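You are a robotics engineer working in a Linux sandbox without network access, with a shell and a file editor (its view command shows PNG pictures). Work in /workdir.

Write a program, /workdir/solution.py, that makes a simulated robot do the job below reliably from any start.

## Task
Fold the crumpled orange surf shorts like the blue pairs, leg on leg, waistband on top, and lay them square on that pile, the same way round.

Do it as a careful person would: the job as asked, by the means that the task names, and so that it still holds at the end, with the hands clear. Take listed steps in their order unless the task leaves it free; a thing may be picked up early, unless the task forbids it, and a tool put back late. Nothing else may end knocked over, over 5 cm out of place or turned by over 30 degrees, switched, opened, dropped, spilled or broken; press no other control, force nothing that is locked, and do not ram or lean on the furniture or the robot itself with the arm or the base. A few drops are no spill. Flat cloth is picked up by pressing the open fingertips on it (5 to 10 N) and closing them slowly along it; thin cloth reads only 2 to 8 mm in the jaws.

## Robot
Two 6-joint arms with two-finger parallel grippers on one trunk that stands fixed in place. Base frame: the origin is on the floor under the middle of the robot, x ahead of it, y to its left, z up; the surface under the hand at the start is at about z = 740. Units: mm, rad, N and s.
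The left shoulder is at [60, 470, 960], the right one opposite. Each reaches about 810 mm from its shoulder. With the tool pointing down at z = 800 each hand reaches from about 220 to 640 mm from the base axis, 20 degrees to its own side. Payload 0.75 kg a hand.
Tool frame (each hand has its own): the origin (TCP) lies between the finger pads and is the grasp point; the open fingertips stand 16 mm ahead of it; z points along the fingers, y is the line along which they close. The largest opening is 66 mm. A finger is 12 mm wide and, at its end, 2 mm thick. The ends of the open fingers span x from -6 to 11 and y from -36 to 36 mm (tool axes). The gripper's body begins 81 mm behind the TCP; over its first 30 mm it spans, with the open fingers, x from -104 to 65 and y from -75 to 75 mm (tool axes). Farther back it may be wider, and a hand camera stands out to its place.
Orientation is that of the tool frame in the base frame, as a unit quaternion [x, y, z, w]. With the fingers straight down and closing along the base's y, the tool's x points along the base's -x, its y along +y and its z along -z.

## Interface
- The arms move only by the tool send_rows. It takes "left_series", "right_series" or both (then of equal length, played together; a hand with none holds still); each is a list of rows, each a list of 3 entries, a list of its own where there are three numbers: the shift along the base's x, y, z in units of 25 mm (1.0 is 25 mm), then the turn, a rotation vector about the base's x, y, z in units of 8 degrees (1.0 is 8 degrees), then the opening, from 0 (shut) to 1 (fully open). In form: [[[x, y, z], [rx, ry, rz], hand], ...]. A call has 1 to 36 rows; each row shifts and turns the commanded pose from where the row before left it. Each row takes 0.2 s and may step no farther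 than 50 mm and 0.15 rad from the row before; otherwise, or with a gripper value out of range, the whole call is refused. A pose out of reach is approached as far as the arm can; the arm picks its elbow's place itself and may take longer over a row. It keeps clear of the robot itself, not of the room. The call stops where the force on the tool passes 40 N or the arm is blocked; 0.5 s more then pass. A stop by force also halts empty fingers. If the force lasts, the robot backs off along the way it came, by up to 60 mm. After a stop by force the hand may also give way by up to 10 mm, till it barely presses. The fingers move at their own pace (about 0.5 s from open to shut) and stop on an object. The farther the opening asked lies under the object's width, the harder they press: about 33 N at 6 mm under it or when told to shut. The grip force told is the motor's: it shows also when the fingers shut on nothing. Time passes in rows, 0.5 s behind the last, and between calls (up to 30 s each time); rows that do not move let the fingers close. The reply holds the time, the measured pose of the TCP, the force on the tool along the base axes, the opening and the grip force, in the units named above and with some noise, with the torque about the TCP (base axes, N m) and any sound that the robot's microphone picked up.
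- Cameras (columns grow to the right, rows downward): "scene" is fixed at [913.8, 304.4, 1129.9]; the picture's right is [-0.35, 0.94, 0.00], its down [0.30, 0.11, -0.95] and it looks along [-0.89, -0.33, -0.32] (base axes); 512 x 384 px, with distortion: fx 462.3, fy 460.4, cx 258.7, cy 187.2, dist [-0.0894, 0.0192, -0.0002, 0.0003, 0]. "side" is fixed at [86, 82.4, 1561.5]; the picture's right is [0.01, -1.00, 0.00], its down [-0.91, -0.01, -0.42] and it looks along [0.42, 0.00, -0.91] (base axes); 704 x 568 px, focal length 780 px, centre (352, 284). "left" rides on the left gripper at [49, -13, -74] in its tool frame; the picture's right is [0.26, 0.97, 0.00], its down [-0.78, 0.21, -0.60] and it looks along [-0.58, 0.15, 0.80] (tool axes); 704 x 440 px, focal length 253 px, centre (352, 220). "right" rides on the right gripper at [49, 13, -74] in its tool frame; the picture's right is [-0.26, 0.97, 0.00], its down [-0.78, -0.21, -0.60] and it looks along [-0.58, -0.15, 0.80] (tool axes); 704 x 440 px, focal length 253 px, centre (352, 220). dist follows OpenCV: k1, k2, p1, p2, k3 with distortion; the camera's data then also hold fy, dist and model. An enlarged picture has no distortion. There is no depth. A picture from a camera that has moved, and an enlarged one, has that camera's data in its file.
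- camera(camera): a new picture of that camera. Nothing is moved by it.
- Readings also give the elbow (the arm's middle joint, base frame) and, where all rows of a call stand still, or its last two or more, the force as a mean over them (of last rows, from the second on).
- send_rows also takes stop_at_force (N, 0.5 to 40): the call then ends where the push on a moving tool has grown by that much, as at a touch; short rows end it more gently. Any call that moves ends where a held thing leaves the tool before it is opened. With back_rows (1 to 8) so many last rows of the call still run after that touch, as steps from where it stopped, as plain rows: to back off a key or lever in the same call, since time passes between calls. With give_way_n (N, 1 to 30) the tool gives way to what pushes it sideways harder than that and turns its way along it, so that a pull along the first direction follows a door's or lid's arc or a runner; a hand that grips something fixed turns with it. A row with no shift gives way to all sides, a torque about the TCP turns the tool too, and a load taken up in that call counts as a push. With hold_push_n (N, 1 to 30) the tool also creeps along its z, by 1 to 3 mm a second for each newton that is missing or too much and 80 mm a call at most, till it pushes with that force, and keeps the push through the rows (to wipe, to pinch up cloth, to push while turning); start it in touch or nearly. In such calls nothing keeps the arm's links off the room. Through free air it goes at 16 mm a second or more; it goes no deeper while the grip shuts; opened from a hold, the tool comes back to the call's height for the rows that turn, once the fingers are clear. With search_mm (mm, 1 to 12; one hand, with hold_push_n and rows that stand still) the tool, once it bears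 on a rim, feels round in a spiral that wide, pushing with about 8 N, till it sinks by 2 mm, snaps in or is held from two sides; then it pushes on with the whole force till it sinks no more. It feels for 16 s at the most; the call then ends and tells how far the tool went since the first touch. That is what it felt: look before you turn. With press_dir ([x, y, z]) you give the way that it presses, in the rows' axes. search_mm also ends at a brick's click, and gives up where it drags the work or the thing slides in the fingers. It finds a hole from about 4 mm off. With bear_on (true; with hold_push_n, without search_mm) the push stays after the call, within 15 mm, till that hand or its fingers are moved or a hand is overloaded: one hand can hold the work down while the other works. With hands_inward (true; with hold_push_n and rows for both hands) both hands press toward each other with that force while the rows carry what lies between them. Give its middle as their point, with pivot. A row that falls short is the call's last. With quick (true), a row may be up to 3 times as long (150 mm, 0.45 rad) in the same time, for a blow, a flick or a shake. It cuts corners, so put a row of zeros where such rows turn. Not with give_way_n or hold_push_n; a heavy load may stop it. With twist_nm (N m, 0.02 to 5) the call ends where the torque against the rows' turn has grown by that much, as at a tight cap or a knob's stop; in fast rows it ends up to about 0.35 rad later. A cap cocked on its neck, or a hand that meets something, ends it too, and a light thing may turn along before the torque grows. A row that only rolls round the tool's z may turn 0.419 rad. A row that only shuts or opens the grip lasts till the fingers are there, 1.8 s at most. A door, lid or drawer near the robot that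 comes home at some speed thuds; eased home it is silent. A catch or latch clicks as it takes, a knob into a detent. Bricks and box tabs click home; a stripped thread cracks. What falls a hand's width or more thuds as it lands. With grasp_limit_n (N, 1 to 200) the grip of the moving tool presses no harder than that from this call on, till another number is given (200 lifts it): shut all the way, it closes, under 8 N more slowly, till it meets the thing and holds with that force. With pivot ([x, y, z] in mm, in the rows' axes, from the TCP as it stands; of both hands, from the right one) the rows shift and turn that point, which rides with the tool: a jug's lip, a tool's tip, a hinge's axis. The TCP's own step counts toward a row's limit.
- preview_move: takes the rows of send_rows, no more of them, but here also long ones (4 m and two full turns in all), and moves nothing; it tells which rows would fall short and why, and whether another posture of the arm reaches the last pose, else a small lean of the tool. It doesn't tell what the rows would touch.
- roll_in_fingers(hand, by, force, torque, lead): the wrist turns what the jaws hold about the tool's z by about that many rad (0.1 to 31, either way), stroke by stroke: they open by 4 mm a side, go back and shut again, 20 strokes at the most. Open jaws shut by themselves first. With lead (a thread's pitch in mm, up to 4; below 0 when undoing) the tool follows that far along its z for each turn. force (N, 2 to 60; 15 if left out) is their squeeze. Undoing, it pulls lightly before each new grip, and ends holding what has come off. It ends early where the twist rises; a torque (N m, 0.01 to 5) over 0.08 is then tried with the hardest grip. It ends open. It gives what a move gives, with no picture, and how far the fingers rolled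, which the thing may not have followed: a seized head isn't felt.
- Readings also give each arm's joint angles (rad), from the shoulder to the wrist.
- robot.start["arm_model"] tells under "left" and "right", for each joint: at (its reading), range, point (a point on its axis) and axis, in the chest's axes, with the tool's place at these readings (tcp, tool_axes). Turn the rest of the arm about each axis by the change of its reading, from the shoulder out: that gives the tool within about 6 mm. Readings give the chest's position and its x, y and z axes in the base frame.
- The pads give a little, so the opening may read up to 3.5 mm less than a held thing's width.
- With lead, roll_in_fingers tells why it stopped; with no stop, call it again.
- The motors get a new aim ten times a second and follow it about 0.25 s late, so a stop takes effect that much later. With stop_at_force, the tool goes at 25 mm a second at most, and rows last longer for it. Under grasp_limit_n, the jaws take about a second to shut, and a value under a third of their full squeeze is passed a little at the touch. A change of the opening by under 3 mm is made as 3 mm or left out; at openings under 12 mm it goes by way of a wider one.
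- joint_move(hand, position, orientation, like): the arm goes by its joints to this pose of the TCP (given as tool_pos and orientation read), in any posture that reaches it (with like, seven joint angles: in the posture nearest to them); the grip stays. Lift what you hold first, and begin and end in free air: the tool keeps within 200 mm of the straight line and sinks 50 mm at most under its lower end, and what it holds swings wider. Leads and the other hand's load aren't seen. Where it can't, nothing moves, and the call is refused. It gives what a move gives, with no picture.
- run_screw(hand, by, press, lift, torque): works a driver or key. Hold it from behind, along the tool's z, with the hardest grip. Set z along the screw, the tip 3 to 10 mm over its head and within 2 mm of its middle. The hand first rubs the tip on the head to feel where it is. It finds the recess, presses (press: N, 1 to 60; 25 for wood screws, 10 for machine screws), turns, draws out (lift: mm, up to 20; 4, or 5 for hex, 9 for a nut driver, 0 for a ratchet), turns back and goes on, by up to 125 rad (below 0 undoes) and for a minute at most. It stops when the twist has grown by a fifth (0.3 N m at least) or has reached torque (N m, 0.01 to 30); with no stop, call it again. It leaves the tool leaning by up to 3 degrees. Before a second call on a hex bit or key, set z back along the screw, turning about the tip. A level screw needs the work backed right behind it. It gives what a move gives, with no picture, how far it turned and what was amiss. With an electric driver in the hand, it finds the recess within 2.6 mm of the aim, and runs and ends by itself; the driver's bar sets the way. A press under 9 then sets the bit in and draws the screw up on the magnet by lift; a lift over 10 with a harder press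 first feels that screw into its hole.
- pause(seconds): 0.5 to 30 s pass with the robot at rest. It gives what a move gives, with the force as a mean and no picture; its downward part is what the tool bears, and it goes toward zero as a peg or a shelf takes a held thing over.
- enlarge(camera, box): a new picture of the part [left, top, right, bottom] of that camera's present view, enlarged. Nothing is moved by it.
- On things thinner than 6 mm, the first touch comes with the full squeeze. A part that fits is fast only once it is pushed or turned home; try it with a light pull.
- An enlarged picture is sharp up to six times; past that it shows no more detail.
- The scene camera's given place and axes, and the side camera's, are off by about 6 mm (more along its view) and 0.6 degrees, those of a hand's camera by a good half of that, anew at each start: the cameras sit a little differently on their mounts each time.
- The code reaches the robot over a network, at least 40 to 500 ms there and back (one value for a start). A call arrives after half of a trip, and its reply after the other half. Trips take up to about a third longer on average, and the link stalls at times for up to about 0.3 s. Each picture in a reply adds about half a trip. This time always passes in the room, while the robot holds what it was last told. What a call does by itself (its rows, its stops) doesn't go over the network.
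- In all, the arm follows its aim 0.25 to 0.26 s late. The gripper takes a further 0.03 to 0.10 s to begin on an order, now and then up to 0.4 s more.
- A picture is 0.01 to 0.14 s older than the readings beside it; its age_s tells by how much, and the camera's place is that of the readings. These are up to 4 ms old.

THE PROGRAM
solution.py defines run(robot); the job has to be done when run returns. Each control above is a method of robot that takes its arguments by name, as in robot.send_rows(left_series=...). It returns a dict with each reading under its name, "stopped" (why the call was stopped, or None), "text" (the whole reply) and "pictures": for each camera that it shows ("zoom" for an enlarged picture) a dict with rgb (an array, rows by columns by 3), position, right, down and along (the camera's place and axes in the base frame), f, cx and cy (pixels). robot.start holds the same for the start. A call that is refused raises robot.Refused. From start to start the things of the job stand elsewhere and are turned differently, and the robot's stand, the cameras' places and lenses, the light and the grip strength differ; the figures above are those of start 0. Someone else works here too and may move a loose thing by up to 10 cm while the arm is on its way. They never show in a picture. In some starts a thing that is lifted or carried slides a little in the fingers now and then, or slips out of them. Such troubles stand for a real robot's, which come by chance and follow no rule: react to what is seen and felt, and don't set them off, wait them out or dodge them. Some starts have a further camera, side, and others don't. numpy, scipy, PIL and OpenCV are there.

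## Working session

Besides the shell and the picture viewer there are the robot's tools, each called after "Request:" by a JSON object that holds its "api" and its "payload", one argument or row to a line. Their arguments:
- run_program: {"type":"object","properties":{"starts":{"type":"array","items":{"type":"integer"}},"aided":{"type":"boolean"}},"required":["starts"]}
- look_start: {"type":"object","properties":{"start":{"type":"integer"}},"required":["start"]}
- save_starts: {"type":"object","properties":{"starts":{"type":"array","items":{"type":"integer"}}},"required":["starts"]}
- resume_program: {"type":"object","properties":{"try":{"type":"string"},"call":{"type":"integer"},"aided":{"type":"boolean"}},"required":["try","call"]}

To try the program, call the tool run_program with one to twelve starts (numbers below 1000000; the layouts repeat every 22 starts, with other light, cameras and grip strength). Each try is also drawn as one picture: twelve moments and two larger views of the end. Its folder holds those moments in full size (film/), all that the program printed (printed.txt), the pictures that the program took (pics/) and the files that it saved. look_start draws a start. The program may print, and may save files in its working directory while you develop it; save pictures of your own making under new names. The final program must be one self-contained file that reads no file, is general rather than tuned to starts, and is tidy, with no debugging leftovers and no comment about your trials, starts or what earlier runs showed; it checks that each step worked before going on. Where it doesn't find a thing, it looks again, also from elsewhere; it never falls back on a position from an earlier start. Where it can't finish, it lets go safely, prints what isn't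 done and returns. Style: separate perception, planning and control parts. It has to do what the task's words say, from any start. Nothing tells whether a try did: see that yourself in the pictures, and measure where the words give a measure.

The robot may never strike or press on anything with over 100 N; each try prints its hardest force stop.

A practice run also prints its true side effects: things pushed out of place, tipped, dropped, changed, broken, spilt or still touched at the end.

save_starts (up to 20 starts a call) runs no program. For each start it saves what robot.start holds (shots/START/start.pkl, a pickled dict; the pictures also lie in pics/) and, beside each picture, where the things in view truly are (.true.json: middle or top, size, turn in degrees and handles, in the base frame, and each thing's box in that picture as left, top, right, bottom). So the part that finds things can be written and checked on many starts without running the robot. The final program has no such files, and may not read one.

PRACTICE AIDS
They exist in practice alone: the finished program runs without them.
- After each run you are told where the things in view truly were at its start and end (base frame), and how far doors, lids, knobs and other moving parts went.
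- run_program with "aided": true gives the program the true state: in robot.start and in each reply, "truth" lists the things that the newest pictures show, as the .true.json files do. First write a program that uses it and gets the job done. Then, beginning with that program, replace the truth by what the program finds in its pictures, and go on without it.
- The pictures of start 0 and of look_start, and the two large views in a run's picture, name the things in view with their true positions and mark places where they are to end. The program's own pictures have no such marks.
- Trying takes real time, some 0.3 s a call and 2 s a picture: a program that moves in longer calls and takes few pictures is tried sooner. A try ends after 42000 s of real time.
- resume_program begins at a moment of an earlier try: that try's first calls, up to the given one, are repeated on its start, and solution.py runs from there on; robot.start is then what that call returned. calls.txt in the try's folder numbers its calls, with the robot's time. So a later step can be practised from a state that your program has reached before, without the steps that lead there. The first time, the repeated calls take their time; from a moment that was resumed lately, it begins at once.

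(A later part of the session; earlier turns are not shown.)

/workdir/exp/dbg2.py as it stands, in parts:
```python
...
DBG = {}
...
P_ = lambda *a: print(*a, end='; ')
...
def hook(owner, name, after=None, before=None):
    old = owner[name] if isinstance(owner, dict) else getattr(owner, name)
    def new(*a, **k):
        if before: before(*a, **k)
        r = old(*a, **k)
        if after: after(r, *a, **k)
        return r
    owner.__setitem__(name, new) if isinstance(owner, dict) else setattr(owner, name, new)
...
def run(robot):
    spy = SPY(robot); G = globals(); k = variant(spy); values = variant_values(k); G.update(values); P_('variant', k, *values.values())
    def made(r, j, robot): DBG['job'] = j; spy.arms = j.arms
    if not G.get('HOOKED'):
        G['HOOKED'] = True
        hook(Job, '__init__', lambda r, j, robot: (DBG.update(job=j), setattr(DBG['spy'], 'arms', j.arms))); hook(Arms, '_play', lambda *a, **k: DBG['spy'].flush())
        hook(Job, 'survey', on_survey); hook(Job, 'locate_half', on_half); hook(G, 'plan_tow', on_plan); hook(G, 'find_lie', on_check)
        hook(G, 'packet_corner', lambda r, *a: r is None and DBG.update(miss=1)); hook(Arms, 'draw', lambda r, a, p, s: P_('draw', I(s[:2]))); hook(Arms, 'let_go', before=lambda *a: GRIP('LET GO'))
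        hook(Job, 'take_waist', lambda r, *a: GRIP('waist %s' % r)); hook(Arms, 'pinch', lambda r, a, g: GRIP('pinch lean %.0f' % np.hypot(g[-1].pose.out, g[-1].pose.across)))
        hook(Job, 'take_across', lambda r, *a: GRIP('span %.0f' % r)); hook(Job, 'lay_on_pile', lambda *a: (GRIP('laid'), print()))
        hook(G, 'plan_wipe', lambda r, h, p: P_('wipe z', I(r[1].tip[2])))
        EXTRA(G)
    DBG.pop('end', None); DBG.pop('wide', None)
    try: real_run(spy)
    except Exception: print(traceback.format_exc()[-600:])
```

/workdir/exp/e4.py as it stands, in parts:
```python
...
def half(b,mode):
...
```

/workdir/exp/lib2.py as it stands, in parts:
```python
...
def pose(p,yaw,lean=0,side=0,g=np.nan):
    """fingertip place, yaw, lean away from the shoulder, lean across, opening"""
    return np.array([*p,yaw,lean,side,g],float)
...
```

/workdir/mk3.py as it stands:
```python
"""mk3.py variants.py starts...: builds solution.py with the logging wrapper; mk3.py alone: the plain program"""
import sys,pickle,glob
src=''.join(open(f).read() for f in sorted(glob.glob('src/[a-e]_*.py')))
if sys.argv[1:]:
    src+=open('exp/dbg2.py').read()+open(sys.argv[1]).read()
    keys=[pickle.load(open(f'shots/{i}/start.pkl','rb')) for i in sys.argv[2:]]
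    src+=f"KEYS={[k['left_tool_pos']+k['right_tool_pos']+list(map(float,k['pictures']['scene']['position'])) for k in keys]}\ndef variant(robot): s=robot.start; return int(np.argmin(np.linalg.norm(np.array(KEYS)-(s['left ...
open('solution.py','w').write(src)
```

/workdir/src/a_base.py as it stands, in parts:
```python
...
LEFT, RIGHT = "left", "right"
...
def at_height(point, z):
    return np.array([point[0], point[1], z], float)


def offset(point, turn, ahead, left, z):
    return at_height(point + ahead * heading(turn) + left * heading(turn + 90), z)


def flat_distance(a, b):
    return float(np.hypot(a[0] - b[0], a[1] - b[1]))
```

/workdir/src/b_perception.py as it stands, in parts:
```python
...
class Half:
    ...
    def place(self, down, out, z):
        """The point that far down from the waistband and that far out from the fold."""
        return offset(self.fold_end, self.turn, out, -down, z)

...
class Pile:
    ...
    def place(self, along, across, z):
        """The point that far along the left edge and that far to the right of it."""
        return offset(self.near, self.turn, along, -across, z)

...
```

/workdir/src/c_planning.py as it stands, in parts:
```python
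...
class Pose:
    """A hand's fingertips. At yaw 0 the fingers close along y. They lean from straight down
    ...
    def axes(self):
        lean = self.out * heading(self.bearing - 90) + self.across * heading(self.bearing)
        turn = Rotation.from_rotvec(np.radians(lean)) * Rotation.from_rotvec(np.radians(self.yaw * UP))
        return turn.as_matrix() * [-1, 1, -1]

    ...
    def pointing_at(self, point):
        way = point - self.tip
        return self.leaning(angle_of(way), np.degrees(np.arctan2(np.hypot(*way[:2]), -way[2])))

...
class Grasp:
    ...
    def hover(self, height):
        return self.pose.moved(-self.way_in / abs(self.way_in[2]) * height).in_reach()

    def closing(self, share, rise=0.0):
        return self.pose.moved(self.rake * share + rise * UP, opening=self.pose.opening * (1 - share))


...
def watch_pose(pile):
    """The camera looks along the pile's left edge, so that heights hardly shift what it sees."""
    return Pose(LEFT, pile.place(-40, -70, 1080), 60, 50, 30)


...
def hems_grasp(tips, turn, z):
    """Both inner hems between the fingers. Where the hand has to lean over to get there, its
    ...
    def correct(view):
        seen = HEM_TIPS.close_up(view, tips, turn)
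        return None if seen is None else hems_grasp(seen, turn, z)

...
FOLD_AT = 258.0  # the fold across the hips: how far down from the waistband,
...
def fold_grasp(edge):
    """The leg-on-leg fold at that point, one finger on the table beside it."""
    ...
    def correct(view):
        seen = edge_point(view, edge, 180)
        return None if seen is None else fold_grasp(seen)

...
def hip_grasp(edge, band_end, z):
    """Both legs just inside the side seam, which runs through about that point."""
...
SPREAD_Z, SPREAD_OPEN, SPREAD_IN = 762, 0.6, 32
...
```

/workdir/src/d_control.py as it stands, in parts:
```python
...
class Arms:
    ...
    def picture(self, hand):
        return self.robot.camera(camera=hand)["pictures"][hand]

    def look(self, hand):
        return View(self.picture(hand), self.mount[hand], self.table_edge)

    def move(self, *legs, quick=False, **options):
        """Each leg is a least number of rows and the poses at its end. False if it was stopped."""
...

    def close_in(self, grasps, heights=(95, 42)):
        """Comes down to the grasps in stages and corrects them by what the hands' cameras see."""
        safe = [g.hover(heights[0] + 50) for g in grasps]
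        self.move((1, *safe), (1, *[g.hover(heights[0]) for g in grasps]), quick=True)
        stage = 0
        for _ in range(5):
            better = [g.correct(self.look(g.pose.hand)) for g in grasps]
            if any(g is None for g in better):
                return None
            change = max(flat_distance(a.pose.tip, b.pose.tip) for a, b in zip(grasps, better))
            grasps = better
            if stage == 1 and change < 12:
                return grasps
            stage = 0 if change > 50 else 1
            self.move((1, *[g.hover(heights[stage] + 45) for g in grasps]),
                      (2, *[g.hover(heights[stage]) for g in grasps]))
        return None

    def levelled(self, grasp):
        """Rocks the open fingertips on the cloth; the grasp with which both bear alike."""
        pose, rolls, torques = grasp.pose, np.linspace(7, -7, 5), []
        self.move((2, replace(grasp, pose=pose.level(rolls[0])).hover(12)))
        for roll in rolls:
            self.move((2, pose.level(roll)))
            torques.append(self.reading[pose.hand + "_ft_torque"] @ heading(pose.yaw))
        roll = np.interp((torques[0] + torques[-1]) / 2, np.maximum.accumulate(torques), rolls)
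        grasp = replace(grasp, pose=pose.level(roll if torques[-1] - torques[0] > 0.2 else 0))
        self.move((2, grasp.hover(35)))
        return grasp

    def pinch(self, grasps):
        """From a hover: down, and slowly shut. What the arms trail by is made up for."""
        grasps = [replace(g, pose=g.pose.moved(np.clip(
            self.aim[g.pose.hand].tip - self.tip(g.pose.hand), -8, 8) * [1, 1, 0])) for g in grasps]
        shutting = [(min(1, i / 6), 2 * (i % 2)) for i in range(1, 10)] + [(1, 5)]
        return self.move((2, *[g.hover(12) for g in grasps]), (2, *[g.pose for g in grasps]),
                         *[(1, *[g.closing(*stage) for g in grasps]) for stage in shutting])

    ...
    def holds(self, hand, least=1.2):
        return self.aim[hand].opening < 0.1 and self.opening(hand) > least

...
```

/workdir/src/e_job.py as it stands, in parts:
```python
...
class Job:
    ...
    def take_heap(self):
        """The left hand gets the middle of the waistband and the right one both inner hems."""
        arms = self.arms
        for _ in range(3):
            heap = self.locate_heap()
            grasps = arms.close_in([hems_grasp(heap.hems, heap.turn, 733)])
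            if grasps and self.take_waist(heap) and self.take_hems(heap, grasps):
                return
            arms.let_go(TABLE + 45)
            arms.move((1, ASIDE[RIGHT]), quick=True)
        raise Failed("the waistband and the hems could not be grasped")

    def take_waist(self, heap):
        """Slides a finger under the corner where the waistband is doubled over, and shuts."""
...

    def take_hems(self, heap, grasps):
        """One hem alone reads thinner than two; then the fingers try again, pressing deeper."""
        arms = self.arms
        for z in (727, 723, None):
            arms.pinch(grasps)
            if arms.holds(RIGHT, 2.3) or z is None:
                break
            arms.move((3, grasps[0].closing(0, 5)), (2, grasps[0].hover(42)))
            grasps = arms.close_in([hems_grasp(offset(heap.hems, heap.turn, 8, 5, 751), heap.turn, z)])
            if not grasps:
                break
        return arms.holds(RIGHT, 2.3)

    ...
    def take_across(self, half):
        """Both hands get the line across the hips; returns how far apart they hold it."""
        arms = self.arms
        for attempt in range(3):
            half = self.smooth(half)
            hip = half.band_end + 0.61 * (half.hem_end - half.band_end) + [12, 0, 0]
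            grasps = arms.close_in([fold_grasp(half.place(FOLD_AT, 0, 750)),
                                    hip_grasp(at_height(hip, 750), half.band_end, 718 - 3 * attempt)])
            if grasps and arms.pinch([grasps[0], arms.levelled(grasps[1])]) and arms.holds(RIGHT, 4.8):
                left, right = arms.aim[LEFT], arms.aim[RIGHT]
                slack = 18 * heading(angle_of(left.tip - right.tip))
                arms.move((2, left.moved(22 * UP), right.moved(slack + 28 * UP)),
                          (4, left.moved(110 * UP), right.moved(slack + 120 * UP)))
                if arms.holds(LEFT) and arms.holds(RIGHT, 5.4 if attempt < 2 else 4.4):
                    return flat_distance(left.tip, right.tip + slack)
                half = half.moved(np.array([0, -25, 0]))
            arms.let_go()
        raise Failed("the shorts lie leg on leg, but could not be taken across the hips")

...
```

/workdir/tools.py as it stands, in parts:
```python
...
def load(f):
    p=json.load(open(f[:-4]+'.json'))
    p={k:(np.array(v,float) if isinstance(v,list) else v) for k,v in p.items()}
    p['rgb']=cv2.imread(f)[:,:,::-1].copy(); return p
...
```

```bash
cd /workdir && python - <<'E'
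p='src/d_control.py'; s=open(p).read()
a=s.index('    def close_in('); b=s.index('    def levelled(')
s=s[:a]+'''    def close_in(self, grasp, heights=(95, 42)):
        """Comes down to the grasp in stages and corrects it by what the hand's camera sees."""
        self.move((1, grasp.hover(heights[0] + 50)), (1, grasp.hover(heights[0])), quick=True)
        stage = 0
        for _ in range(5):
            last, grasp = grasp, grasp.correct(self.look(grasp.pose.hand))
            if grasp is None:
                break
            change = flat_distance(last.pose.tip, grasp.pose.tip)
            if stage == 1 and change < 12:
                return grasp
            stage = 0 if change > 50 else 1
            self.move((1, grasp.hover(heights[stage] + 45)), (2, grasp.hover(heights[stage])))
        return None

'''+s[b:]
s=s.replace("def pinch(self, grasps):","def pinch(self, *grasps):")
open(p,'w').write(s)
p='src/e_job.py'; s=open(p).read()
s=s.replace('''            grasps = arms.close_in([hems_grasp(heap.hems, heap.turn, 733)])
            if grasps and self.take_waist(heap) and self.take_hems(heap, grasps):''','''            grasp = arms.close_in(hems_grasp(heap.hems, heap.turn, 733))
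            if grasp and self.take_waist(heap) and self.take_hems(heap, grasp):''')
s=s.replace("def take_hems(self, heap, grasps):","def take_hems(self, heap, grasp):").replace("            arms.pinch(grasps)\n","            arms.pinch(grasp)\n")
s=s.replace('''            arms.move((3, grasps[0].closing(0, 5)), (2, grasps[0].hover(42)))
            grasps = arms.close_in([hems_grasp(offset(heap.hems, heap.turn, 8, 5, 751), heap.turn, z)])
            if not grasps:''','''            arms.move((3, grasp.closing(0, 5)), (2, grasp.hover(42)))
            grasp = arms.close_in(hems_grasp(offset(heap.hems, heap.turn, 8, 5, 751), heap.turn, z))
            if not grasp:''')
a=s.index("            hip = half.band_end + 0.61"); b=s.index("                left, right = arms.aim[LEFT], arms.aim[RIGHT]\n                slack")
s=s[:a]+'''            seam = half.band_end + 0.61 * (half.hem_end - half.band_end) + [12, 0, 0]
            hip = arms.close_in(hip_grasp(at_height(seam, 750), half.band_end, 718 - 3 * attempt))
            hip = hip and arms.levelled(hip)
            fold = hip and arms.close_in(fold_grasp(half.place(FOLD_AT, 0, 750)))
            if fold and arms.pinch(fold, hip) and arms.holds(RIGHT, 4.8):
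'''+s[b:]
open(p,'w').write(s)
p='exp/dbg2.py'; s=open(p).read(); s=s.replace("hook(Arms, 'pinch', lambda r, a, g:","hook(Arms, 'pinch', lambda r, a, *g:"); open(p,'w').write(s)
E
cat > exp/v1.py <<'E'

def variant_values(k):
    return dict(SPREAD_Z=[762, 752][k % 2], SPREAD_OPEN=[0.6, 0.1][k // 2 % 2])
def EXTRA(G):
    def wide(j, half):
        if DBG.get('wide', 0) < 1:
            DBG['wide'] = DBG.get('wide', 0) + 1; m = half.fold_end + [130, -230, 0]; a = j.arms
            a.move((1, Pose(RIGHT, np.array([m[0] - 230, m[1] - 40, 1200]), 15).pointing_at(m + [-140, 0, 0])), quick=True); a.picture(RIGHT)
    hook(Job, 'locate_half', before=wide)
    hook(Arms, 'levelled', lambda r, *a: P_('roll %.1f' % np.degrees(r.pose.axes[2, 1])))
E
python mk3.py exp/v1.py 22 24 26 27 30 32 34 38 39 18 20 28 && python dry5.py 22 24 39 13 2>&1 | cut -c1-700
```

```text
== start 22
variant 0 762 0.6; pile 294 -254 err 2 1, 2 -4, -4 12; waist True 5.6/0; pinch lean 10 5.6/0 5.6/0; wipe z 762; draw 0 59; 
 half t82 turn -1 x 288 gap 408 W 1 186 O 455 290 side 466 | err N -22 65 W 474 151 O 160 -285 , 160 -285 dW 0 top 825; roll 0.0; pinch lean 0 5.6/0 5.6/0; span 186 5.6/0 5.6/0; laid 5.6/0; 
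g 211 125 K 41 8 t47 L248; g 187 174 K 36 34 t39 L196; g 156 218 K 27 57 t30 L140; g 110 227 K 15 43 t19 L88; g 64 220 K 8 22 t7 L40; g 46 215 K 6 13 t3 L20; g 33 211 K 5 6 t-1 L8; 
 over 18 -30 19 -18 hems 191 true 12 -12 22 -20 off | O 183 297, O 183 297, W 263 168, W 263 168, N 266 -17 top 825 t 127.89999999999999; draw -2 -26; 
 over 18 -30 19 -18 hems 191 true 12 -12 22 -20 off | O 183 297, O 183 297, W 263 168, W 263 168, N 266 -17 top 825 t 135.5; draw -2 -26; 
 over 18 -30 19 -18 hems 191 true 12 -12 22 -20 off | O 183 297, O 183 297, W 263 168, W 263 168, N 266 -17 top 825 t 143.10000000000002; draw -2 -26; 
 over 18 -30 19 -18 hems 191 true 12 -12 22 -20 off | O 183 297, O 183 297, W 263 168, W 263 168, N 266 -17 top 825 t 150.70000000000002; LET GO; Not done: the shorts lie folded on the pile, but differ from it: near edge by 18 mm, far edge by -30 mm, left edge by 19 mm
cpu 9.6

== start 24
variant 1 752 0.6; pile 294 -254 err 1 3, 1 -1, -2 13; draw 0 -119; waist True 5.6/0; pinch lean 0 5.6/0 5.6/0; wipe z 762; draw 0 63; 
 half t94 turn -1 x 287 gap 408 W 2 186 O 450 286 side 458 | err N -22 65 W 474 153 O 161 -285 , 161 -285 dW 0 top 825; wipe z 762; 
 half t111 turn -0 x 287 gap 405 W -1 185 O 448 285 side 459 | err N -23 62 W 472 154 O 157 -286 , 157 -286 dW 0 top 825; wipe z 762; 
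 half t128 turn -0 x 287 gap 405 W -1 185 O 447 285 side 459 | err N -23 62 W 472 154 O 157 -286 , 157 -286 dW 0 top 825; roll 0.0; pinch lean 0 5.6/0 5.6/0; span 184 5.6/0 5.6/0; laid 5.6/0; 
g 207 122 K 38 6 t47 L260; g 189 172 K 36 37 t40 L204; g 165 218 K 29 65 t33 L148; g 116 225 K 16 47 t21 L96; g 67 219 K 8 24 t8 L44; g 49 215 K 6 15 t4 L24; g 32 208 K 5 6 t-1 L8; 
 over 19 -28 18 -16 hems 192 true 12 -12 22 -20 off | O 183 297, O 183 297, W 263 168, W 263 168, N 266 -17 top 825 t 173.70000000000002; draw -2 -24; 
 over 19 -28 18 -16 hems 192 true 12 -12 22 -20 off | O 183 297, O 183 297, W 263 168, W 263 168, N 266 -17 top 825 t 181.3; draw -2 -24; 
 over 19 -28 18 -16 hems 192 true 12 -12 22 -20 off | O 183 297, O 183 297, W 263 168, W 263 168, N 266 -17 top 825 t 188.9; draw -2 -24; 
 over 19 -28 18 -16 hems 192 true 12 -12 22 -20 off | O 183 297, O 183 297, W 263 168, W 263 168, N 266 -17 top 825 t 196.5; LET GO; Not done: the shorts lie folded on the pile, but differ from it: near edge by 19 mm, far edge by -28 mm, left edge by 18 mm
cpu 13.2

== start 39
variant 8 762 0.6; 
  PLAN 10 left reach 498 q4 [-31. -18.  -3.  14.  33.  53.] q5 47.0 100.0 q6 9.0 168.0
pile 294 -154 err 2 1, 2 -4, -4 12; waist True 5.6/0; pinch lean 26 5.6/0 5.6/0; wipe z 762; draw 0 61; 
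 half t82 turn -1 x 288 gap 409 W 3 186 O 455 290 side 464 | err N -23 66 W 474 250 O 262 -282 , 262 -282 dW 0 top 825; wipe z 762; 
 half t99 turn -1 x 287 gap 407 W -1 185 O 453 288 side 465 | err N -23 64 W 472 251 O 258 -283 , 258 -283 dW 0 top 825; wipe z 762; 
 half t115 turn -1 x 287 gap 406 W -1 185 O 452 288 side 465 | err N -23 63 W 472 251 O 258 -283 , 258 -283 dW 0 top 825; roll 0.0; pinch lean 20 5.6/0 5.6/0; span 179 5.6/0 5.6/0; 
  PLAN 73 left reach 554 q4 [ 8. 19. 34. 53.] q5 47.0 75.0 q6 115.0 168.0
laid 5.6/0; 
g 207 120 K 42 7 t47 L256; g 185 168 K 37 35 t39 L200; g 158 212 K 29 59 t32 L144; g 110 221 K 16 44 t20 L88; g 64 214 K 8 22 t8 L40; g 46 209 K 6 13 t3 L20; g 33 204 K 5 6 t-1 L8; 
 over 18 -31 19 -20 hems 188 true 12 -12 22 -20 off | O 183 297, O 183 297, W 263 168, W 263 168, N 266 -17 top 825 t 161.70000000000002; draw -2 -28; 
 over 18 -31 19 -20 hems 188 true 12 -12 22 -20 off | O 183 297, O 183 297, W 263 168, W 263 168, N 266 -17 top 825 t 169.3; draw -2 -28; 
 over 18 -31 19 -20 hems 188 true 12 -12 22 -20 off | O 183 297, O 183 297, W 263 168, W 263 168, N 266 -17 top 825 t 176.9; draw -2 -28; 
 over 18 -31 19 -20 hems 188 true 12 -12 22 -20 off | O 183 297, O 183 297, W 263 168, W 263 168, N 266 -17 top 825 t 184.5; LET GO; Not done: the shorts lie folded on the pile, but differ from it: near edge by 18 mm, far edge by -31 mm, left edge by 19 mm
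cpu 12.9

== start 13
variant 6 762 0.1; pile 344 -204 err 4 1, 4 -3, -4 10; draw -11 -142; waist True 5.6/0; pinch lean 0 5.6/0 5.6/0; wipe z 762; draw 0 61; 
 half t95 turn -1 x 337 gap 409 W 2 187 O 455 290 side 465 | err N -26 66 W 523 201 O 212 -333 , 212 -333 dW 0 top 825; wipe z 762; 
 half t111 turn -1 x 337 gap 406 W -1 185 O 453 289 side 466 | err N -26 63 W 522 202 O 208 -334 , 208 -334 dW 0 top 825; wipe z 762; 
 half t128 turn -1 x 337 gap 406 W -1 185 O 453 289 side 466 | err N -26 63 W 522 202 O 208 -334 , 208 -334 dW 0 top 825; roll 0.0; pinch lean 22 5.6/0 5.6/0; span 185 5.6/0 5.6/0; laid 5.6/0; 
g 211 122 K 42 5 t47 L252; g 187 169 K 37 30 t39 L196; g 156 212 K 27 52 t30 L140; g 108 225 K 15 42 t19 L84; g 65 219 K 8 22 t8 L40; g 46 214 K 6 13 t3 L20; g 33 209 K 5 6 t-1 L8; 
 over 18 -30 19 -19 hems 190 true 12 -12 22 -20 off | O 183 297, O 183 297, W 263 168, W 263 168, N 266 -17 top 825 t 173.9; draw -2 -27; 
 over 18 -30 19 -19 hems 190 true 12 -12 22 -20 off | O 183 297, O 183 297, W 263 168, W 263 168, N 266 -17 top 825 t 181.5; draw -2 -27; 
 over 18 -30 19 -19 hems 190 true 12 -12 22 -20 off | O 183 297, O 183 297, W 263 168, W 263 168, N 266 -17 top 825 t 189.10000000000002; draw -2 -27; 
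 over 18 -30 19 -19 hems 190 true 12 -12 22 -20 off | O 183 297, O 183 297, W 263 168, W 263 168, N 266 -17 top 825 t 196.70000000000002; LET GO; Not done: the shorts lie folded on the pile, but differ from it: near edge by 18 mm, far edge by -30 mm, left edge by 19 mm
cpu 13.5
```

```bash
cd /workdir && python - <<'E'
import pickle,numpy as np
s=pickle.load(open('shots/1/start.pkl','rb')); m=s['arm_model']['left']
for j in (m['joints'] if 'joints' in m else m): print(j if isinstance(j,str) else (np.degrees(j['range']).round(),))
E
sed -i 's/^for yaw,out,ac,al,lf in ((60,50,30,-40,-70).*/for yaw,out,ac,al,lf in ((60,50,30,-40,-70),(55,49,24,-45,-70),(52,48,20,-50,-70),(50,48,20,-50,-70),(54,48,22,-50,-68)):/; s/^for yaw,out,ac,al,lf in itertools.*/for yaw,out,ac,al,lf in []:/' tmp/wp.py; python tmp/wp.py | tail -15
```

```text
at
range
point
axis
slides
tcp
tool_axes
[28. 34. 24. 92. 66. 73. 76. 40. 28. 55. 48. 68. 85. 51.] [-118.  -80.] 583 bend 48 [514 155 365 175 382 273]
[51. 58. 46. 80. 91. 70. 51. 31. 19. 46. 37. 61. 87. 20.] [-121.7  -72.3] 555 bend 41 [531 136 375 158 394 257]
[40. 46. 35. 92. 78. 71. 64. 35. 23. 50. 43. 63. 88. 35.] [-120.  -76.] 499 bend 33 [523 146 370 167 388 265]
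[21. 27. 16. 80. 58. 84. 78. 44. 32. 61. 56. 77. 75. 53.] [-118.6  -83.7] 583 bend 50 [490 151 350 183 377 278]
[42. 48. 37. 85. 81. 80. 55. 36. 25. 53. 49. 71. 77. 28.] [-122.8  -76.9] 556 bend 44 [505 133 360 168 387 263]
[31. 38. 26. 92. 68. 82. 67. 40. 29. 56. 53. 74. 77. 41.] [-120.8  -80.3] 500 bend 36 [498 143 355 175 382 271]
[15. 20. 15. 73. 50. 84. 82. 49. 37. 66. 64. 85. 67. 59.] [-119.9  -86. ] 585 bend 52 [473 151 339 189 371 282]
[34. 40. 28. 90. 70. 87. 61. 41. 30. 59. 56. 79. 70. 35.] [-124.5  -79.8] 557 bend 46 [486 135 349 175 381 268]
[24. 30. 20. 79. 60. 86. 72. 45. 33. 62. 60. 82. 68. 48.] [-122.3  -83. ] 501 bend 38 [480 143 344 182 376 275]
[19. 26. 16. 75. 55. 88. 77. 43. 32. 61. 59. 81. 71. 54.] [-121.1  -86.3] 585 bend 52 [476 147 343 190 377 282]
[38. 46. 33. 87. 76. 85. 56. 36. 24. 53. 53. 75. 73. 31.] [-125.7  -80.1] 557 bend 46 [489 130 352 175 387 267]
[28. 35. 23. 83. 65. 87. 68. 39. 28. 57. 55. 78. 73. 43.] [-123.5  -83.3] 501 bend 38 [483 139 347 182 382 275]
[15. 21. 13. 71. 50. 85. 82. 50. 38. 67. 63. 83. 68. 58.] [-121.1  -82.4] 587 bend 53 [477 153 342 186 371 280]
[34. 40. 30. 90. 72. 87. 61. 42. 30. 59. 55. 78. 71. 34.] [-125.4  -75.9] 559 bend 46 [491 136 351 172 381 266]
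[24. 30. 20. 82. 60. 87. 72. 46. 34. 63. 59. 81. 70. 47.] [-123.3  -79.3] 503 bend 38 [484 145 347 179 376 273]
```

```bash
cd /workdir && python - <<'E'
import pickle,numpy as np
s=pickle.load(open('shots/1/start.pkl','rb')); m=s['arm_model']['left']; print(np.degrees(m['range']).round())
E
sed -i 's/pile.place(-40, -70, 1080), 60, 50, 30)/pile.place(-45, -70, 1080), 55, 49, 24)/' src/c_planning.py && python mk3.py exp/v1.py 22 24 26 27 30 32 34 38 39 18 20 28 && python dry5.py 39 2>&1 | grep -c PLAN
```

```text
[[-175.  175.]
 [-104.   70.]
 [   0.    0.]
 [   2.  178.]
 [-175.  175.]
 [-105.  126.]
 [-175.  175.]]
0
```

Request:
{"api": "run_program", "payload": {
  "starts": [22,24,26,27,30,32,34,38,39,18,20,28],
  "aided": true
}}

```text
start 22: the program ran to its end; ended at 165 s after 130 calls; force stops 0; side effects: none; picture: runs/039_start22/film.png
truly, at the start (base frame, mm): orange surf shorts middle [443.0, 123.0, 767.0], its own corners (two of the hem, then the upper outer ends) [[492.0, 92.0, 741.0], [467.0, 215.0, 741.0], [479.0, 158.0, 753.0], [531.0, 136.0, 741.0]], the middle of its top edge [446.0, 265.0, 773.0], 24% lying open
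truly, at the end (base frame, mm): orange surf shorts middle [426.0, -396.0, 783.0], its own corners (two of the hem, then the upper outer ends) [[493.0, -537.0, 774.0], [505.0, -564.0, 774.0], [568.0, -457.0, 780.0], [548.0, -457.0, 810.0]], the middle of its top edge [568.0, -287.0, 790.0], 29% lying open
variant 0 762 0.6; pile 294 -254 err 0 -0, -0 -2, 1 1; waist True 5.4/11; pinch lean 6 4.5/31 4.2/31; wipe z 762; draw 0 50; 
 half t91 turn -4 x 295 gap 390 W -7 186 O 471 300 side 492 | err N -13 8 W 5 8 O 471 283 , 464 288 dW 16 top 804; roll -1.3; pinch lean 1 6.3/7 6.6/26; span 192 3.6/31 6.3/26; laid 6.3/25; 
g 206 116 K 33 -11 t49 L296; g 206 165 K 36 32 t47 L272; g 214 217 K 44 94 t50 L240; g 200 250 K 42 113 t44 L188; g 146 259 K 28 94 t31 L136; g 97 251 K 20 67 t19 L84; g 56 235 K 17 40 t8 L40; g 40 225 K 16 27 t3 L20; g 28 216 K 17 18 t-1 L8; 
 over -7 -4 -3 -21 hems 219 true 4 -5 -8 -12 OK | O 194 284, O 201 305, W 271 204, W 250 203, N 273 34 top 818 t 141.4; draw -2 -29; 
 over -7 -5 -3 -14 hems 220 true 3 -5 -9 -5 OK | O 194 286, O 204 312, W 270 207, W 250 207, N 273 37 top 817 t 149.0; draw -2 -22; 
 over -7 -4 -3 -12 hems 221 true 3 -5 -9 -3 OK | O 194 286, O 204 314, W 270 208, W 250 207, N 273 38 top 817 t 156.8; draw -2 -20; 
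 over -6 -5 -4 -11 hems 220 true 2 -5 -10 -3 OK | O 194 286, O 205 314, W 270 208, W 250 207, N 273 38 top 817 t 164.9; The shorts lie folded on the pile.

start 24: the program ran to its end; ended at 143 s after 127 calls; force stops 0; side effects: none; picture: runs/039_start24/film.png
truly, at the start (base frame, mm): orange surf shorts middle [464.0, 117.0, 767.0], its own corners (two of the hem, then the upper outer ends) [[495.0, 68.0, 741.0], [526.0, 189.0, 741.0], [512.0, 132.0, 753.0], [549.0, 90.0, 741.0]], the middle of its top edge [529.0, 244.0, 773.0], 24% lying open
truly, at the end (base frame, mm): orange surf shorts middle [425.0, -385.0, 785.0], its own corners (two of the hem, then the upper outer ends) [[453.0, -544.0, 780.0], [506.0, -537.0, 783.0], [553.0, -441.0, 774.0], [565.0, -441.0, 803.0]], the middle of its top edge [570.0, -264.0, 791.0], 30% lying open
variant 1 752 0.6; pile 294 -254 err 12 1, 8 -8, -6 -12; draw 0 -124; waist True 4.1/32; pinch lean 0 4.1/31 4.3/33; wipe z 762; draw 0 54; 
 half t98 turn -4 x 300 gap 382 W -6 180 O 463 295 side 483 | err N -2 6 W 3 8 O 442 251 , 475 234 dW 20 top 803; roll -4.6; pinch lean 5 3.8/33 6.8/18; span 199 3.8/34 6.7/17; laid 6.7/17; 
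g 220 104 K 45 -13 t49 L268; g 197 150 K 48 9 t42 L220; g 168 196 K 37 37 t34 L168; g 133 232 K 28 59 t26 L116; g 83 231 K 21 36 t13 L64; g 54 220 K 19 17 t6 L36; g 34 212 K 20 5 t0 L12; g 29 212 K 20 5 t-1 L8; 
 over 9 -1 7 -5 hems 226 true 14 -2 -6 -24 OK | O 154 293, O 207 287, W 255 192, W 267 192, N 276 15 top 814 t 142.9; The shorts lie folded on the pile.

start 26: the program ran to its end; ended at 183 s after 155 calls; force stops 0; side effects: none; picture: runs/039_start26/film.png
truly, at the start (base frame, mm): orange surf shorts middle [513.0, 61.0, 767.0], its own corners (two of the hem, then the upper outer ends) [[543.0, 11.0, 741.0], [577.0, 130.0, 741.0], [562.0, 75.0, 753.0], [597.0, 31.0, 741.0]], the middle of its top edge [582.0, 186.0, 773.0], 24% lying open; folded blue shorts middle [436.0, -410.0, 764.0], turned -89.0 degrees; folded blue shorts middle [428.0, -413.0, 748.0], turned -91.0 degrees
truly, at the end (base frame, mm): orange surf shorts middle [413.0, -421.0, 783.0], its own corners (two of the hem, then the upper outer ends) [[438.0, -585.0, 755.0], [471.0, -568.0, 779.0], [567.0, -476.0, 778.0], [551.0, -479.0, 808.0]], the middle of its top edge [567.0, -300.0, 800.0], 30% lying open
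variant 2 762 0.1; pile 294 -254 err -6 2, -1 4, 4 -2; draw -23 -73; waist True 4.2/8; pinch lean 0 4.2/7 4.4/31; wipe z 762; draw 0 72; 
 half t100 turn -2 x 266 gap 390 W 8 187 O 462 294 side 466 | err N -13 -0 W -2 -4 O 441 271 , 468 255 dW 10 top 803; wipe z 762; 
 half t116 turn -1 x 274 gap 378 W 9 188 O 458 292 side 461 | err N -15 -3 W -1 0 O 445 263 , 462 245 dW 16 top 801; wipe z 762; 
 half t132 turn -0 x 274 gap 370 W 11 187 O 460 293 side 461 | err N -16 -3 W -1 -0 O 452 269 , 461 237 dW 17 top 799; roll -0.7; pinch lean 1 7.5/21 10.7/27; span 182 4.6/31 7.0/16; laid 6.9/15; 
g 197 104 K 18 -12 t54 L364; g 212 151 K 22 43 t58 L360; g 238 200 K 42 110 t65 L336; g 278 234 K 72 172 t72 L300; g 234 262 K 55 159 t60 L252; g 183 281 K 34 139 t46 L196; g 129 287 K 21 115 t32 L140; g 77 277 K 14 86 t20 L88; g 34 257 K 11 57 t7 L36; g 17 244 K 13 46 t3 L20; 
 over 18 -5 -31 12 hems 190 true 18 -4 -33 16 off | O 138 333, O 171 316, W 269 226, W 253 228, N 272 50 top 816 t 181.6; LET GO; Not done: the shorts lie folded on the pile, but differ from it: near edge by 18 mm, left edge by -31 mm

start 27: the program ran to its end; ended at 184 s after 149 calls; force stops 0; side effects: none; picture: runs/039_start27/film.png
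truly, at the start (base frame, mm): orange surf shorts middle [480.0, 6.0, 767.0], its own corners (two of the hem, then the upper outer ends) [[526.0, -30.0, 741.0], [514.0, 94.0, 741.0], [520.0, 37.0, 753.0], [570.0, 9.0, 741.0]], the middle of its top edge [499.0, 147.0, 773.0], 24% lying open; folded blue shorts middle [436.0, -410.0, 764.0], turned -89.0 degrees; folded blue shorts middle [428.0, -413.0, 748.0], turned -91.0 degrees
truly, at the end (base frame, mm): orange surf shorts middle [429.0, -402.0, 783.0], its own corners (two of the hem, then the upper outer ends) [[457.0, -549.0, 786.0], [501.0, -540.0, 781.0], [570.0, -467.0, 776.0], [566.0, -464.0, 808.0]], the middle of its top edge [581.0, -293.0, 791.0], 29% lying open
variant 3 752 0.1; pile 294 -254 err -3 12, 2 6, 6 -6; LET GO; waist True 5.6/9; pinch lean 0 4.8/23 8.8/18; wipe z 762; draw 0 58; 
 half t131 turn -4 x 284 gap 388 W 2 186 O 458 292 side 468 | err N -14 11 W 2 9 O 449 252 , 475 234 dW 11 top 805; roll 1.3; pinch lean 1 7.6/11 9.0/23; span 194 4.8/23 7.4/19; laid 7.4/20; 
g 196 98 K 27 -15 t49 L312; g 199 147 K 24 18 t46 L280; g 212 201 K 38 78 t50 L252; g 213 240 K 42 112 t48 L204; g 164 264 K 32 102 t34 L152; g 111 265 K 25 81 t21 L100; g 65 249 K 25 52 t9 L48; g 42 235 K 26 36 t3 L20; g 29 225 K 28 26 t-1 L8; 
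 over -1 10 -14 -5 hems 225 true 5 8 -23 -19 OK | O 158 298, O 202 290, W 272 218, W 268 215, N 286 44 top 815 t 183.8; The shorts lie folded on the pile.

start 30: the program ran to its end; ended at 133 s after 103 calls; force stops 0; side effects: surf shorts is still touched; picture: runs/039_start30/film.png
truly, at the start (base frame, mm): orange surf shorts middle [451.0, 93.0, 767.0], its own corners (two of the hem, then the upper outer ends) [[491.0, 52.0, 741.0], [497.0, 176.0, 741.0], [495.0, 118.0, 753.0], [539.0, 84.0, 741.0]], the middle of its top edge [489.0, 231.0, 773.0], 24% lying open; shallow washing basket middle [770.0, 550.0, 775.0], turned -90.0 degrees; folded blue shorts middle [436.0, -410.0, 764.0], turned -89.0 degrees; folded blue shorts middle [428.0, -413.0, 748.0], turned -91.0 degrees
truly, at the end (base frame, mm): orange surf shorts middle [532.0, -295.0, 775.0], its own corners (two of the hem, then the upper outer ends) [[695.0, -386.0, 746.0], [440.0, -213.0, 741.0], [603.0, -151.0, 741.0], [666.0, -266.0, 775.0]], the middle of its top edge [510.0, -169.0, 786.0], 36% lying open; folded blue shorts middle [436.0, -410.0, 764.0], turned -89.0 degrees; folded blue shorts middle [428.0, -413.0, 748.0], turned -91.0 degrees
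variant 4 762 0.6; pile 294 -254 err 4 14, 7 4, 3 -10; waist True 3.1/26; pinch lean 12 3.1/27 6.1/4; wipe z 762; draw 0 61; 
 half t94 turn -1 x 271 gap 390 W 10 183 O 472 301 side 477 | err N -16 8 W -1 1 O 467 280 , 477 269 dW 16 top 803; roll 0.2; pinch lean 0 8.8/23 11.1/27; span 202 8.6/23 10.1/24; laid 7.8/18; 
g 206 100 K 24 -30 t56 L384; g 220 149 K 33 9 t63 L412; g 249 197 K 59 83 t72 L408;  100, 15]), x_scale=[4, 1, 4, 1]).x
                         ^^^^^^^^^^^^^^^^^^^^^^^^^^^^^^^^^^^^^^^^^^^^^^^^^^^^^^^^^^^^^^^^^^^^
    return func(*args, **kwargs)
    raise ValueError("Initial guess is outside of provided bounds")
ValueError: Initial guess is outside of provided bounds

start 32: the program ran to its end; ended at 180 s after 127 calls; force stops 0; side effects: none; picture: runs/039_start32/film.png
truly, at the start (base frame, mm): orange surf shorts middle [464.0, 25.0, 767.0], its own corners (two of the hem, then the upper outer ends) [[505.0, -15.0, 741.0], [507.0, 108.0, 741.0], [507.0, 51.0, 753.0], [553.0, 18.0, 741.0]], the middle of its top edge [498.0, 163.0, 773.0], 24% lying open; folded blue shorts middle [436.0, -410.0, 764.0], turned -89.0 degrees; folded blue shorts middle [428.0, -413.0, 748.0], turned -91.0 degrees
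truly, at the end (base frame, mm): orange surf shorts middle [430.0, -392.0, 782.0], its own corners (two of the hem, then the upper outer ends) [[485.0, -550.0, 779.0], [516.0, -548.0, 778.0], [574.0, -458.0, 780.0], [569.0, -445.0, 807.0]], the middle of its top edge [570.0, -281.0, 795.0], 30% lying open
variant 5 752 0.6; pile 294 -254 err 7 -1, 4 -6, -4 -4; waist True 3.2/27; pinch lean 0 3.2/27 6.2/12; wipe z 762; draw 0 56; 
 half t100 turn -4 x 294 gap 387 W 2 188 O 469 299 side 480 | err N -14 18 W 4 7 O 461 284 , 477 260 dW 18 top 803; roll -4.5; pinch lean 4 9.4/32 10.2/30; span 182 8.2/28 6.7/20; laid 6.7/19; 
g 207 98 K 27 1 t50 L288; g 202 150 K 35 28 t45 L236; g 188 203 K 40 65 t39 L176; g 142 225 K 32 56 t25 L116; g 95 214 K 26 25 t12 L72; g 60 201 K 26 -2 t1 L24; g 42 207 K 22 -3 t-3 L16; g 42 214 K 17 4 t-2 L8; 
 over -3 2 7 -30 hems 230 true -1 -2 -9 -32 off | O 182 285, O 209 277, W 273 204, W 269 190, N 276 28 top 814 t 155.0; draw -3 -38; 
 over -1 2 6 -22 hems 228 true -0 -2 -10 -20 OK | O 185 297, O 213 293, W 274 206, W 270 192, N 276 29 top 814 t 163.2; draw -3 -30; 
 over -1 4 3 -18 hems 226 true 1 -3 -10 -19 OK | O 186 298, O 214 296, W 275 207, W 271 194, N 275 30 top 814 t 171.4; draw -2 -26; 
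 over 0 2 2 -15 hems 227 true 1 -2 -10 -18 OK | O 186 299, O 217 298, W 276 209, W 271 196, N 275 32 top 815 t 179.7; The shorts lie folded on the pile.

start 34: the program ran to its end; ended at 125 s after 114 calls; force stops 0; side effects: none; picture: runs/039_start34/film.png
truly, at the start (base frame, mm): orange surf shorts middle [491.0, 3.0, 767.0], its own corners (two of the hem, then the upper outer ends) [[534.0, -34.0, 741.0], [529.0, 90.0, 741.0], [532.0, 32.0, 753.0], [580.0, 2.0, 741.0]], the middle of its top edge [517.0, 144.0, 773.0], 24% lying open; folded blue shorts middle [436.0, -410.0, 764.0], turned -89.0 degrees; folded blue shorts middle [428.0, -413.0, 748.0], turned -91.0 degrees
truly, at the end (base frame, mm): orange surf shorts middle [434.0, -402.0, 783.0], its own corners (two of the hem, then the upper outer ends) [[460.0, -578.0, 773.0], [489.0, -567.0, 776.0], [589.0, -447.0, 777.0], [584.0, -445.0, 809.0]], the middle of its top edge [582.0, -277.0, 799.0], 31% lying open
variant 6 762 0.1; pile 294 -254 err 13 10, 12 -7, -7 -7; waist True 5.0/6; pinch lean 0 5.0/5 6.7/11; wipe z 762; draw 0 76; 
 half t79 turn -4 x 289 gap 390 W -3 190 O 477 304 side 494 | err N -20 -1 W -1 -3 O 454 286 , 466 269 dW 10 top 800; roll -3.9; pinch lean 4 7.0/10 10.9/19; span 206 3.9/21 10.1/17; laid 6.7/10; 
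g 217 104 K 47 -18 t47 L264; g 194 150 K 37 -3 t39 L224; g 171 199 K 30 30 t33 L172; g 144 243 K 17 59 t26 L120; g 93 249 K 9 43 t14 L68; g 59 239 K 9 23 t5 L32; g 41 231 K 10 13 t1 L12; g 34 227 K 11 9 t-1 L8; 
 over 4 16 -5 4 hems 200 true 3 16 -20 10 off | O 160 327, O 189 316, W 291 198, W 286 196, N 287 28 top 816 t 123.1; LET GO; Not done: the shorts lie folded on the pile, but differ from it: far edge by 16 mm

start 38: the program ran to its end; ended at 185 s after 124 calls; force stops 0; side effects: none; picture: runs/039_start38/film.png
truly, at the start (base frame, mm): orange surf shorts middle [455.0, 94.0, 767.0], its own corners (two of the hem, then the upper outer ends) [[507.0, 70.0, 741.0], [468.0, 187.0, 741.0], [487.0, 133.0, 753.0], [541.0, 117.0, 741.0]], the middle of its top edge [441.0, 236.0, 773.0], 24% lying open; folded blue shorts middle [436.0, -410.0, 764.0], turned -89.0 degrees; folded blue shorts middle [428.0, -413.0, 748.0], turned -91.0 degrees
truly, at the end (base frame, mm): orange surf shorts middle [417.0, -386.0, 782.0], its own corners (two of the hem, then the upper outer ends) [[448.0, -560.0, 784.0], [478.0, -544.0, 780.0], [578.0, -435.0, 779.0], [561.0, -437.0, 809.0]], the middle of its top edge [568.0, -272.0, 806.0], 31% lying open
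variant 7 752 0.1; pile 294 -254 err 6 3, 5 -3, -1 -8; waist True 4.2/33; pinch lean 0 4.2/33 6.6/18; wipe z 762; draw 0 69; 
 half t108 turn -3 x 285 gap 386 W -1 186 O 469 299 side 483 | err N -15 -0 W 3 -4 O 455 276 , 463 259 dW 9 top 807; roll -4.3; pinch lean 4 3.8/33 6.6/27; span 187 3.8/33 6.6/27; laid 6.6/27; 
g 206 99 K 31 -7 t49 L276; g 195 151 K 29 28 t44 L248; g 196 204 K 31 88 t46 L224; g 182 238 K 27 111 t42 L184; g 135 243 K 15 90 t30 L132; g 88 235 K 3 58 t18 L80; g 49 220 K -1 31 t7 L36; g 33 211 K -1 19 t3 L20; g 21 204 K -0 10 t-1 L8; 
 over 8 4 -0 -18 hems 204 true 11 7 -1 -20 OK | O 153 297, O 178 280, W 281 185, W 264 187, N 273 22 top 817 t 167.6; draw -2 -26; 
 over 8 3 -1 -10 hems 199 true 11 6 -1 -10 OK | O 147 307, O 177 292, W 281 185, W 264 187, N 273 22 top 816 t 176.2; draw -2 -17; 
 over 9 5 -0 -9 hems 200 true 11 6 -1 -9 OK | O 148 308, O 179 292, W 281 185, W 264 187, N 273 22 top 816 t 184.4; The shorts lie folded on the pile.

start 39: the program ran to its end; ended at 154 s after 124 calls; force stops 0; side effects: none; picture: runs/039_start39/film.png
truly, at the start (base frame, mm): orange surf shorts middle [437.0, 127.0, 767.0], its own corners (two of the hem, then the upper outer ends) [[483.0, 91.0, 741.0], [472.0, 215.0, 741.0], [477.0, 157.0, 753.0], [526.0, 129.0, 741.0]], the middle of its top edge [457.0, 268.0, 773.0], 24% lying open; folded blue shorts middle [436.0, -310.0, 764.0], turned -89.0 degrees; folded blue shorts middle [428.0, -313.0, 748.0], turned -91.0 degrees
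truly, at the end (base frame, mm): orange surf shorts middle [415.0, -301.0, 783.0], its own corners (two of the hem, then the upper outer ends) [[476.0, -437.0, 774.0], [468.0, -463.0, 786.0], [565.0, -368.0, 779.0], [546.0, -364.0, 806.0]], the middle of its top edge [565.0, -191.0, 792.0], 29% lying open
variant 8 762 0.6; pile 294 -154 err 5 1, -0 -4, -2 -7; waist True 5.0/30; pinch lean 22 5.0/29 5.3/19; wipe z 762; draw 0 68; 
 half t93 turn -6 x 311 gap 384 W -14 185 O 462 295 side 489 | err N -9 2 W 9 9 O 462 271 , 450 275 dW 17 top 810; roll -2.9; pinch lean 26 3.4/31 8.7/27; span 194 3.4/31 7.4/23; laid 7.1/22; 
g 210 108 K 32 -6 t48 L272; g 198 157 K 33 27 t44 L248; g 197 210 K 27 87 t45 L228; g 185 251 K 21 122 t41 L184; g 137 257 K 8 95 t29 L128; g 89 250 K 1 63 t16 L76; g 53 238 K -2 41 t7 L36; g 34 229 K -1 28 t2 L12; g 25 224 K -0 22 t-1 L8; 
 over 10 -5 -15 -15 hems 195 true 13 -6 -22 -18 OK | O 177 286, O 167 299, W 267 216, W 248 210, N 271 39 top 815 t 146.3; draw -2 -23; 
 over 12 -8 -18 -4 hems 189 true 13 -7 -23 -5 OK | O 177 286, O 168 312, W 267 219, W 248 214, N 270 42 top 816 t 154.0; The shorts lie folded on the pile.

start 18: the program ran to its end; ended at 201 s after 144 calls; force stops 0; side effects: none; picture: runs/039_start18/film.png
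truly, at the start (base frame, mm): orange surf shorts middle [476.0, 23.0, 767.0], its own corners (two of the hem, then the upper outer ends) [[518.0, -17.0, 741.0], [519.0, 108.0, 741.0], [519.0, 50.0, 753.0], [565.0, 17.0, 741.0]], the middle of its top edge [509.0, 162.0, 773.0], 24% lying open; folded blue shorts middle [436.0, -410.0, 764.0], turned -89.0 degrees; folded blue shorts middle [428.0, -413.0, 748.0], turned -91.0 degrees
truly, at the end (base frame, mm): orange surf shorts middle [425.0, -402.0, 784.0], its own corners (two of the hem, then the upper outer ends) [[484.0, -551.0, 777.0], [511.0, -535.0, 780.0], [562.0, -464.0, 775.0], [565.0, -465.0, 807.0]], the middle of its top edge [567.0, -290.0, 801.0], 29% lying open
variant 9 752 0.6; pile 294 -254 err -11 12, 2 9, 9 -7; waist True 4.3/29; pinch lean 0 4.3/29 4.7/22; wipe z 762; 
 half t117 turn -3 x 292 gap 363 W 1 186 O 462 295 side 474 | err N -19 17 W 2 19 O 461 249 , 474 234 dW 12 top 800; roll 2.3; pinch lean 2 3.5/33 8.6/33; span 189 3.5/33 7.4/29; laid 7.0/29; 
g 186 92 K 23 -28 t46 L316; g 190 144 K 18 9 t44 L280; g 203 197 K 29 70 t47 L252; g 211 240 K 36 115 t47 L200; g 161 261 K 27 98 t33 L148; g 114 257 K 22 74 t20 L96; g 68 240 K 21 46 t8 L44; g 48 231 K 20 36 t4 L24; g 31 220 K 22 26 t-1 L8; 
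 over -13 9 -14 -11 hems 228 true -2 -5 -27 -6 off | O 185 297, O 211 281, W 265 212, W 268 210, N 273 36 top 815 t 174.8; draw -2 -19; 
 over -10 7 -14 -10 hems 232 true -1 -5 -27 -6 off | O 185 298, O 212 282, W 265 213, W 267 212, N 273 38 top 816 t 183.1; draw -1 -18; 
 over -11 8 -14 -10 hems 230 true 0 -5 -27 -5 off | O 185 299, O 212 284, W 264 214, W 267 214, N 273 40 top 816 t 191.6; draw -1 -18; 
 over -9 7 -14 -10 hems 229 true 0 -6 -27 -5 off | O 185 299, O 212 284, W 264 214, W 267 215, N 272 40 top 815 t 200.1; The shorts lie folded on the pile.

start 20: the program ran to its end; ended at 146 s after 125 calls; force stops 0; side effects: none; picture: runs/039_start20/film.png
truly, at the start (base frame, mm): orange surf shorts middle [452.0, 207.0, 767.0], its own corners (two of the hem, then the upper outer ends) [[488.0, 163.0, 741.0], [503.0, 286.0, 741.0], [497.0, 229.0, 753.0], [539.0, 191.0, 741.0]], the middle of its top edge [500.0, 341.0, 773.0], 24% lying open; folded blue shorts middle [436.0, -310.0, 764.0], turned -89.0 degrees; folded blue shorts middle [428.0, -313.0, 748.0], turned -91.0 degrees
truly, at the end (base frame, mm): orange surf shorts middle [419.0, -309.0, 783.0], its own corners (two of the hem, then the upper outer ends) [[469.0, -460.0, 781.0], [496.0, -436.0, 785.0], [564.0, -374.0, 778.0], [559.0, -367.0, 811.0]], the middle of its top edge [571.0, -195.0, 798.0], 30% lying open
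variant 10 762 0.1; pile 294 -154 err -1 -5, -0 -1, 3 -8; draw 13 -193; waist True 6.5/3; pinch lean 0 6.5/3 4.0/8; wipe z 762; draw 0 56; 
 half t97 turn -1 x 283 gap 381 W 1 187 O 464 295 side 475 | err N -15 6 W 1 9 O 462 266 , 472 247 dW 12 top 808; roll -1.4; pinch lean 10 10.4/25 10.4/25; span 185 6.8/16 6.8/15; laid 6.5/14; 
g 204 109 K 18 -4 t49 L308; g 214 157 K 25 44 t52 L296; g 231 206 K 38 108 t57 L276; g 233 244 K 45 146 t56 L236; g 182 265 K 28 131 t42 L184; g 133 267 K 14 105 t29 L132; g 84 260 K 7 76 t17 L80; g 46 242 K 4 53 t7 L36; g 29 232 K 4 39 t2 L20; g 18 226 K 4 32 t-1 L8; 
 over 0 4 -23 -2 hems 220 true 6 -1 -31 0 off | O 169 309, O 197 286, W 266 225, W 261 218, N 276 46 top 818 t 146.2; The shorts lie folded on the pile.

start 28: the program ran to its end; ended at 198 s after 140 calls; force stops 0; side effects: none; picture: runs/039_start28/film.png
truly, at the start (base frame, mm): orange surf shorts middle [447.0, 39.0, 767.0], its own corners (two of the hem, then the upper outer ends) [[496.0, 9.0, 741.0], [471.0, 130.0, 741.0], [483.0, 74.0, 753.0], [535.0, 52.0, 741.0]], the middle of its top edge [450.0, 181.0, 773.0], 24% lying open; folded blue shorts middle [436.0, -410.0, 764.0], turned -89.0 degrees; folded blue shorts middle [428.0, -413.0, 748.0], turned -91.0 degrees
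truly, at the end (base frame, mm): orange surf shorts middle [443.0, -404.0, 783.0], its own corners (two of the hem, then the upper outer ends) [[524.0, -528.0, 774.0], [547.0, -512.0, 760.0], [579.0, -458.0, 772.0], [572.0, -496.0, 792.0]], the middle of its top edge [579.0, -318.0, 808.0], 28% lying open
variant 11 752 0.1; pile 294 -254 err -14 11, -3 10, 8 -7; waist True 5.9/4; pinch lean 0 5.9/3 3.8/32; wipe z 762; draw 0 48; 
 half t114 turn -3 x 276 gap 390 W -5 185 O 461 294 side 478 | err N -11 15 W 1 21 O 458 255 , 473 235 dW 8 top 806; roll 2.5; pinch lean 3 4.5/10 8.8/30; span 174 4.1/8 7.4/25; laid 6.8/23; 
g 174 83 K 11 -31 t45 L332; g 184 134 K 11 2 t43 L292; g 201 187 K 21 56 t45 L252; g 217 234 K 37 105 t46 L200; g 172 255 K 32 89 t31 L144; g 121 252 K 28 65 t18 L88; g 77 238 K 27 40 t7 L44; g 60 230 K 28 30 t2 L20; g 47 222 K 30 22 t-2 L8; 
 over -29 21 2 -21 hems 239 true -23 8 -28 -22 off | O 225 277, O 248 262, W 281 207, W 278 215, N 285 38 top 816 t 170.8; draw -2 -29; 
 over -30 17 2 -21 hems 239 true -25 9 -28 -22 off | O 225 276, O 248 262, W 280 207, W 277 226, N 284 48 top 811 t 179.2; draw -2 -29; 
 over -32 18 3 -20 hems 240 true -25 10 -31 -21 off | O 225 276, O 249 262, W 281 208, W 278 234, N 284 56 top 816 t 187.5; draw -2 -28; 
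 over -28 15 2 -19 hems 238 true -22 10 -34 -21 off | O 225 277, O 248 261, W 281 208, W 273 246, N 284 68 top 820 t 195.8; LET GO; Not done: the shorts lie folded on the pile, but differ from it: near edge by -28 mm, far edge by 15 mm
```

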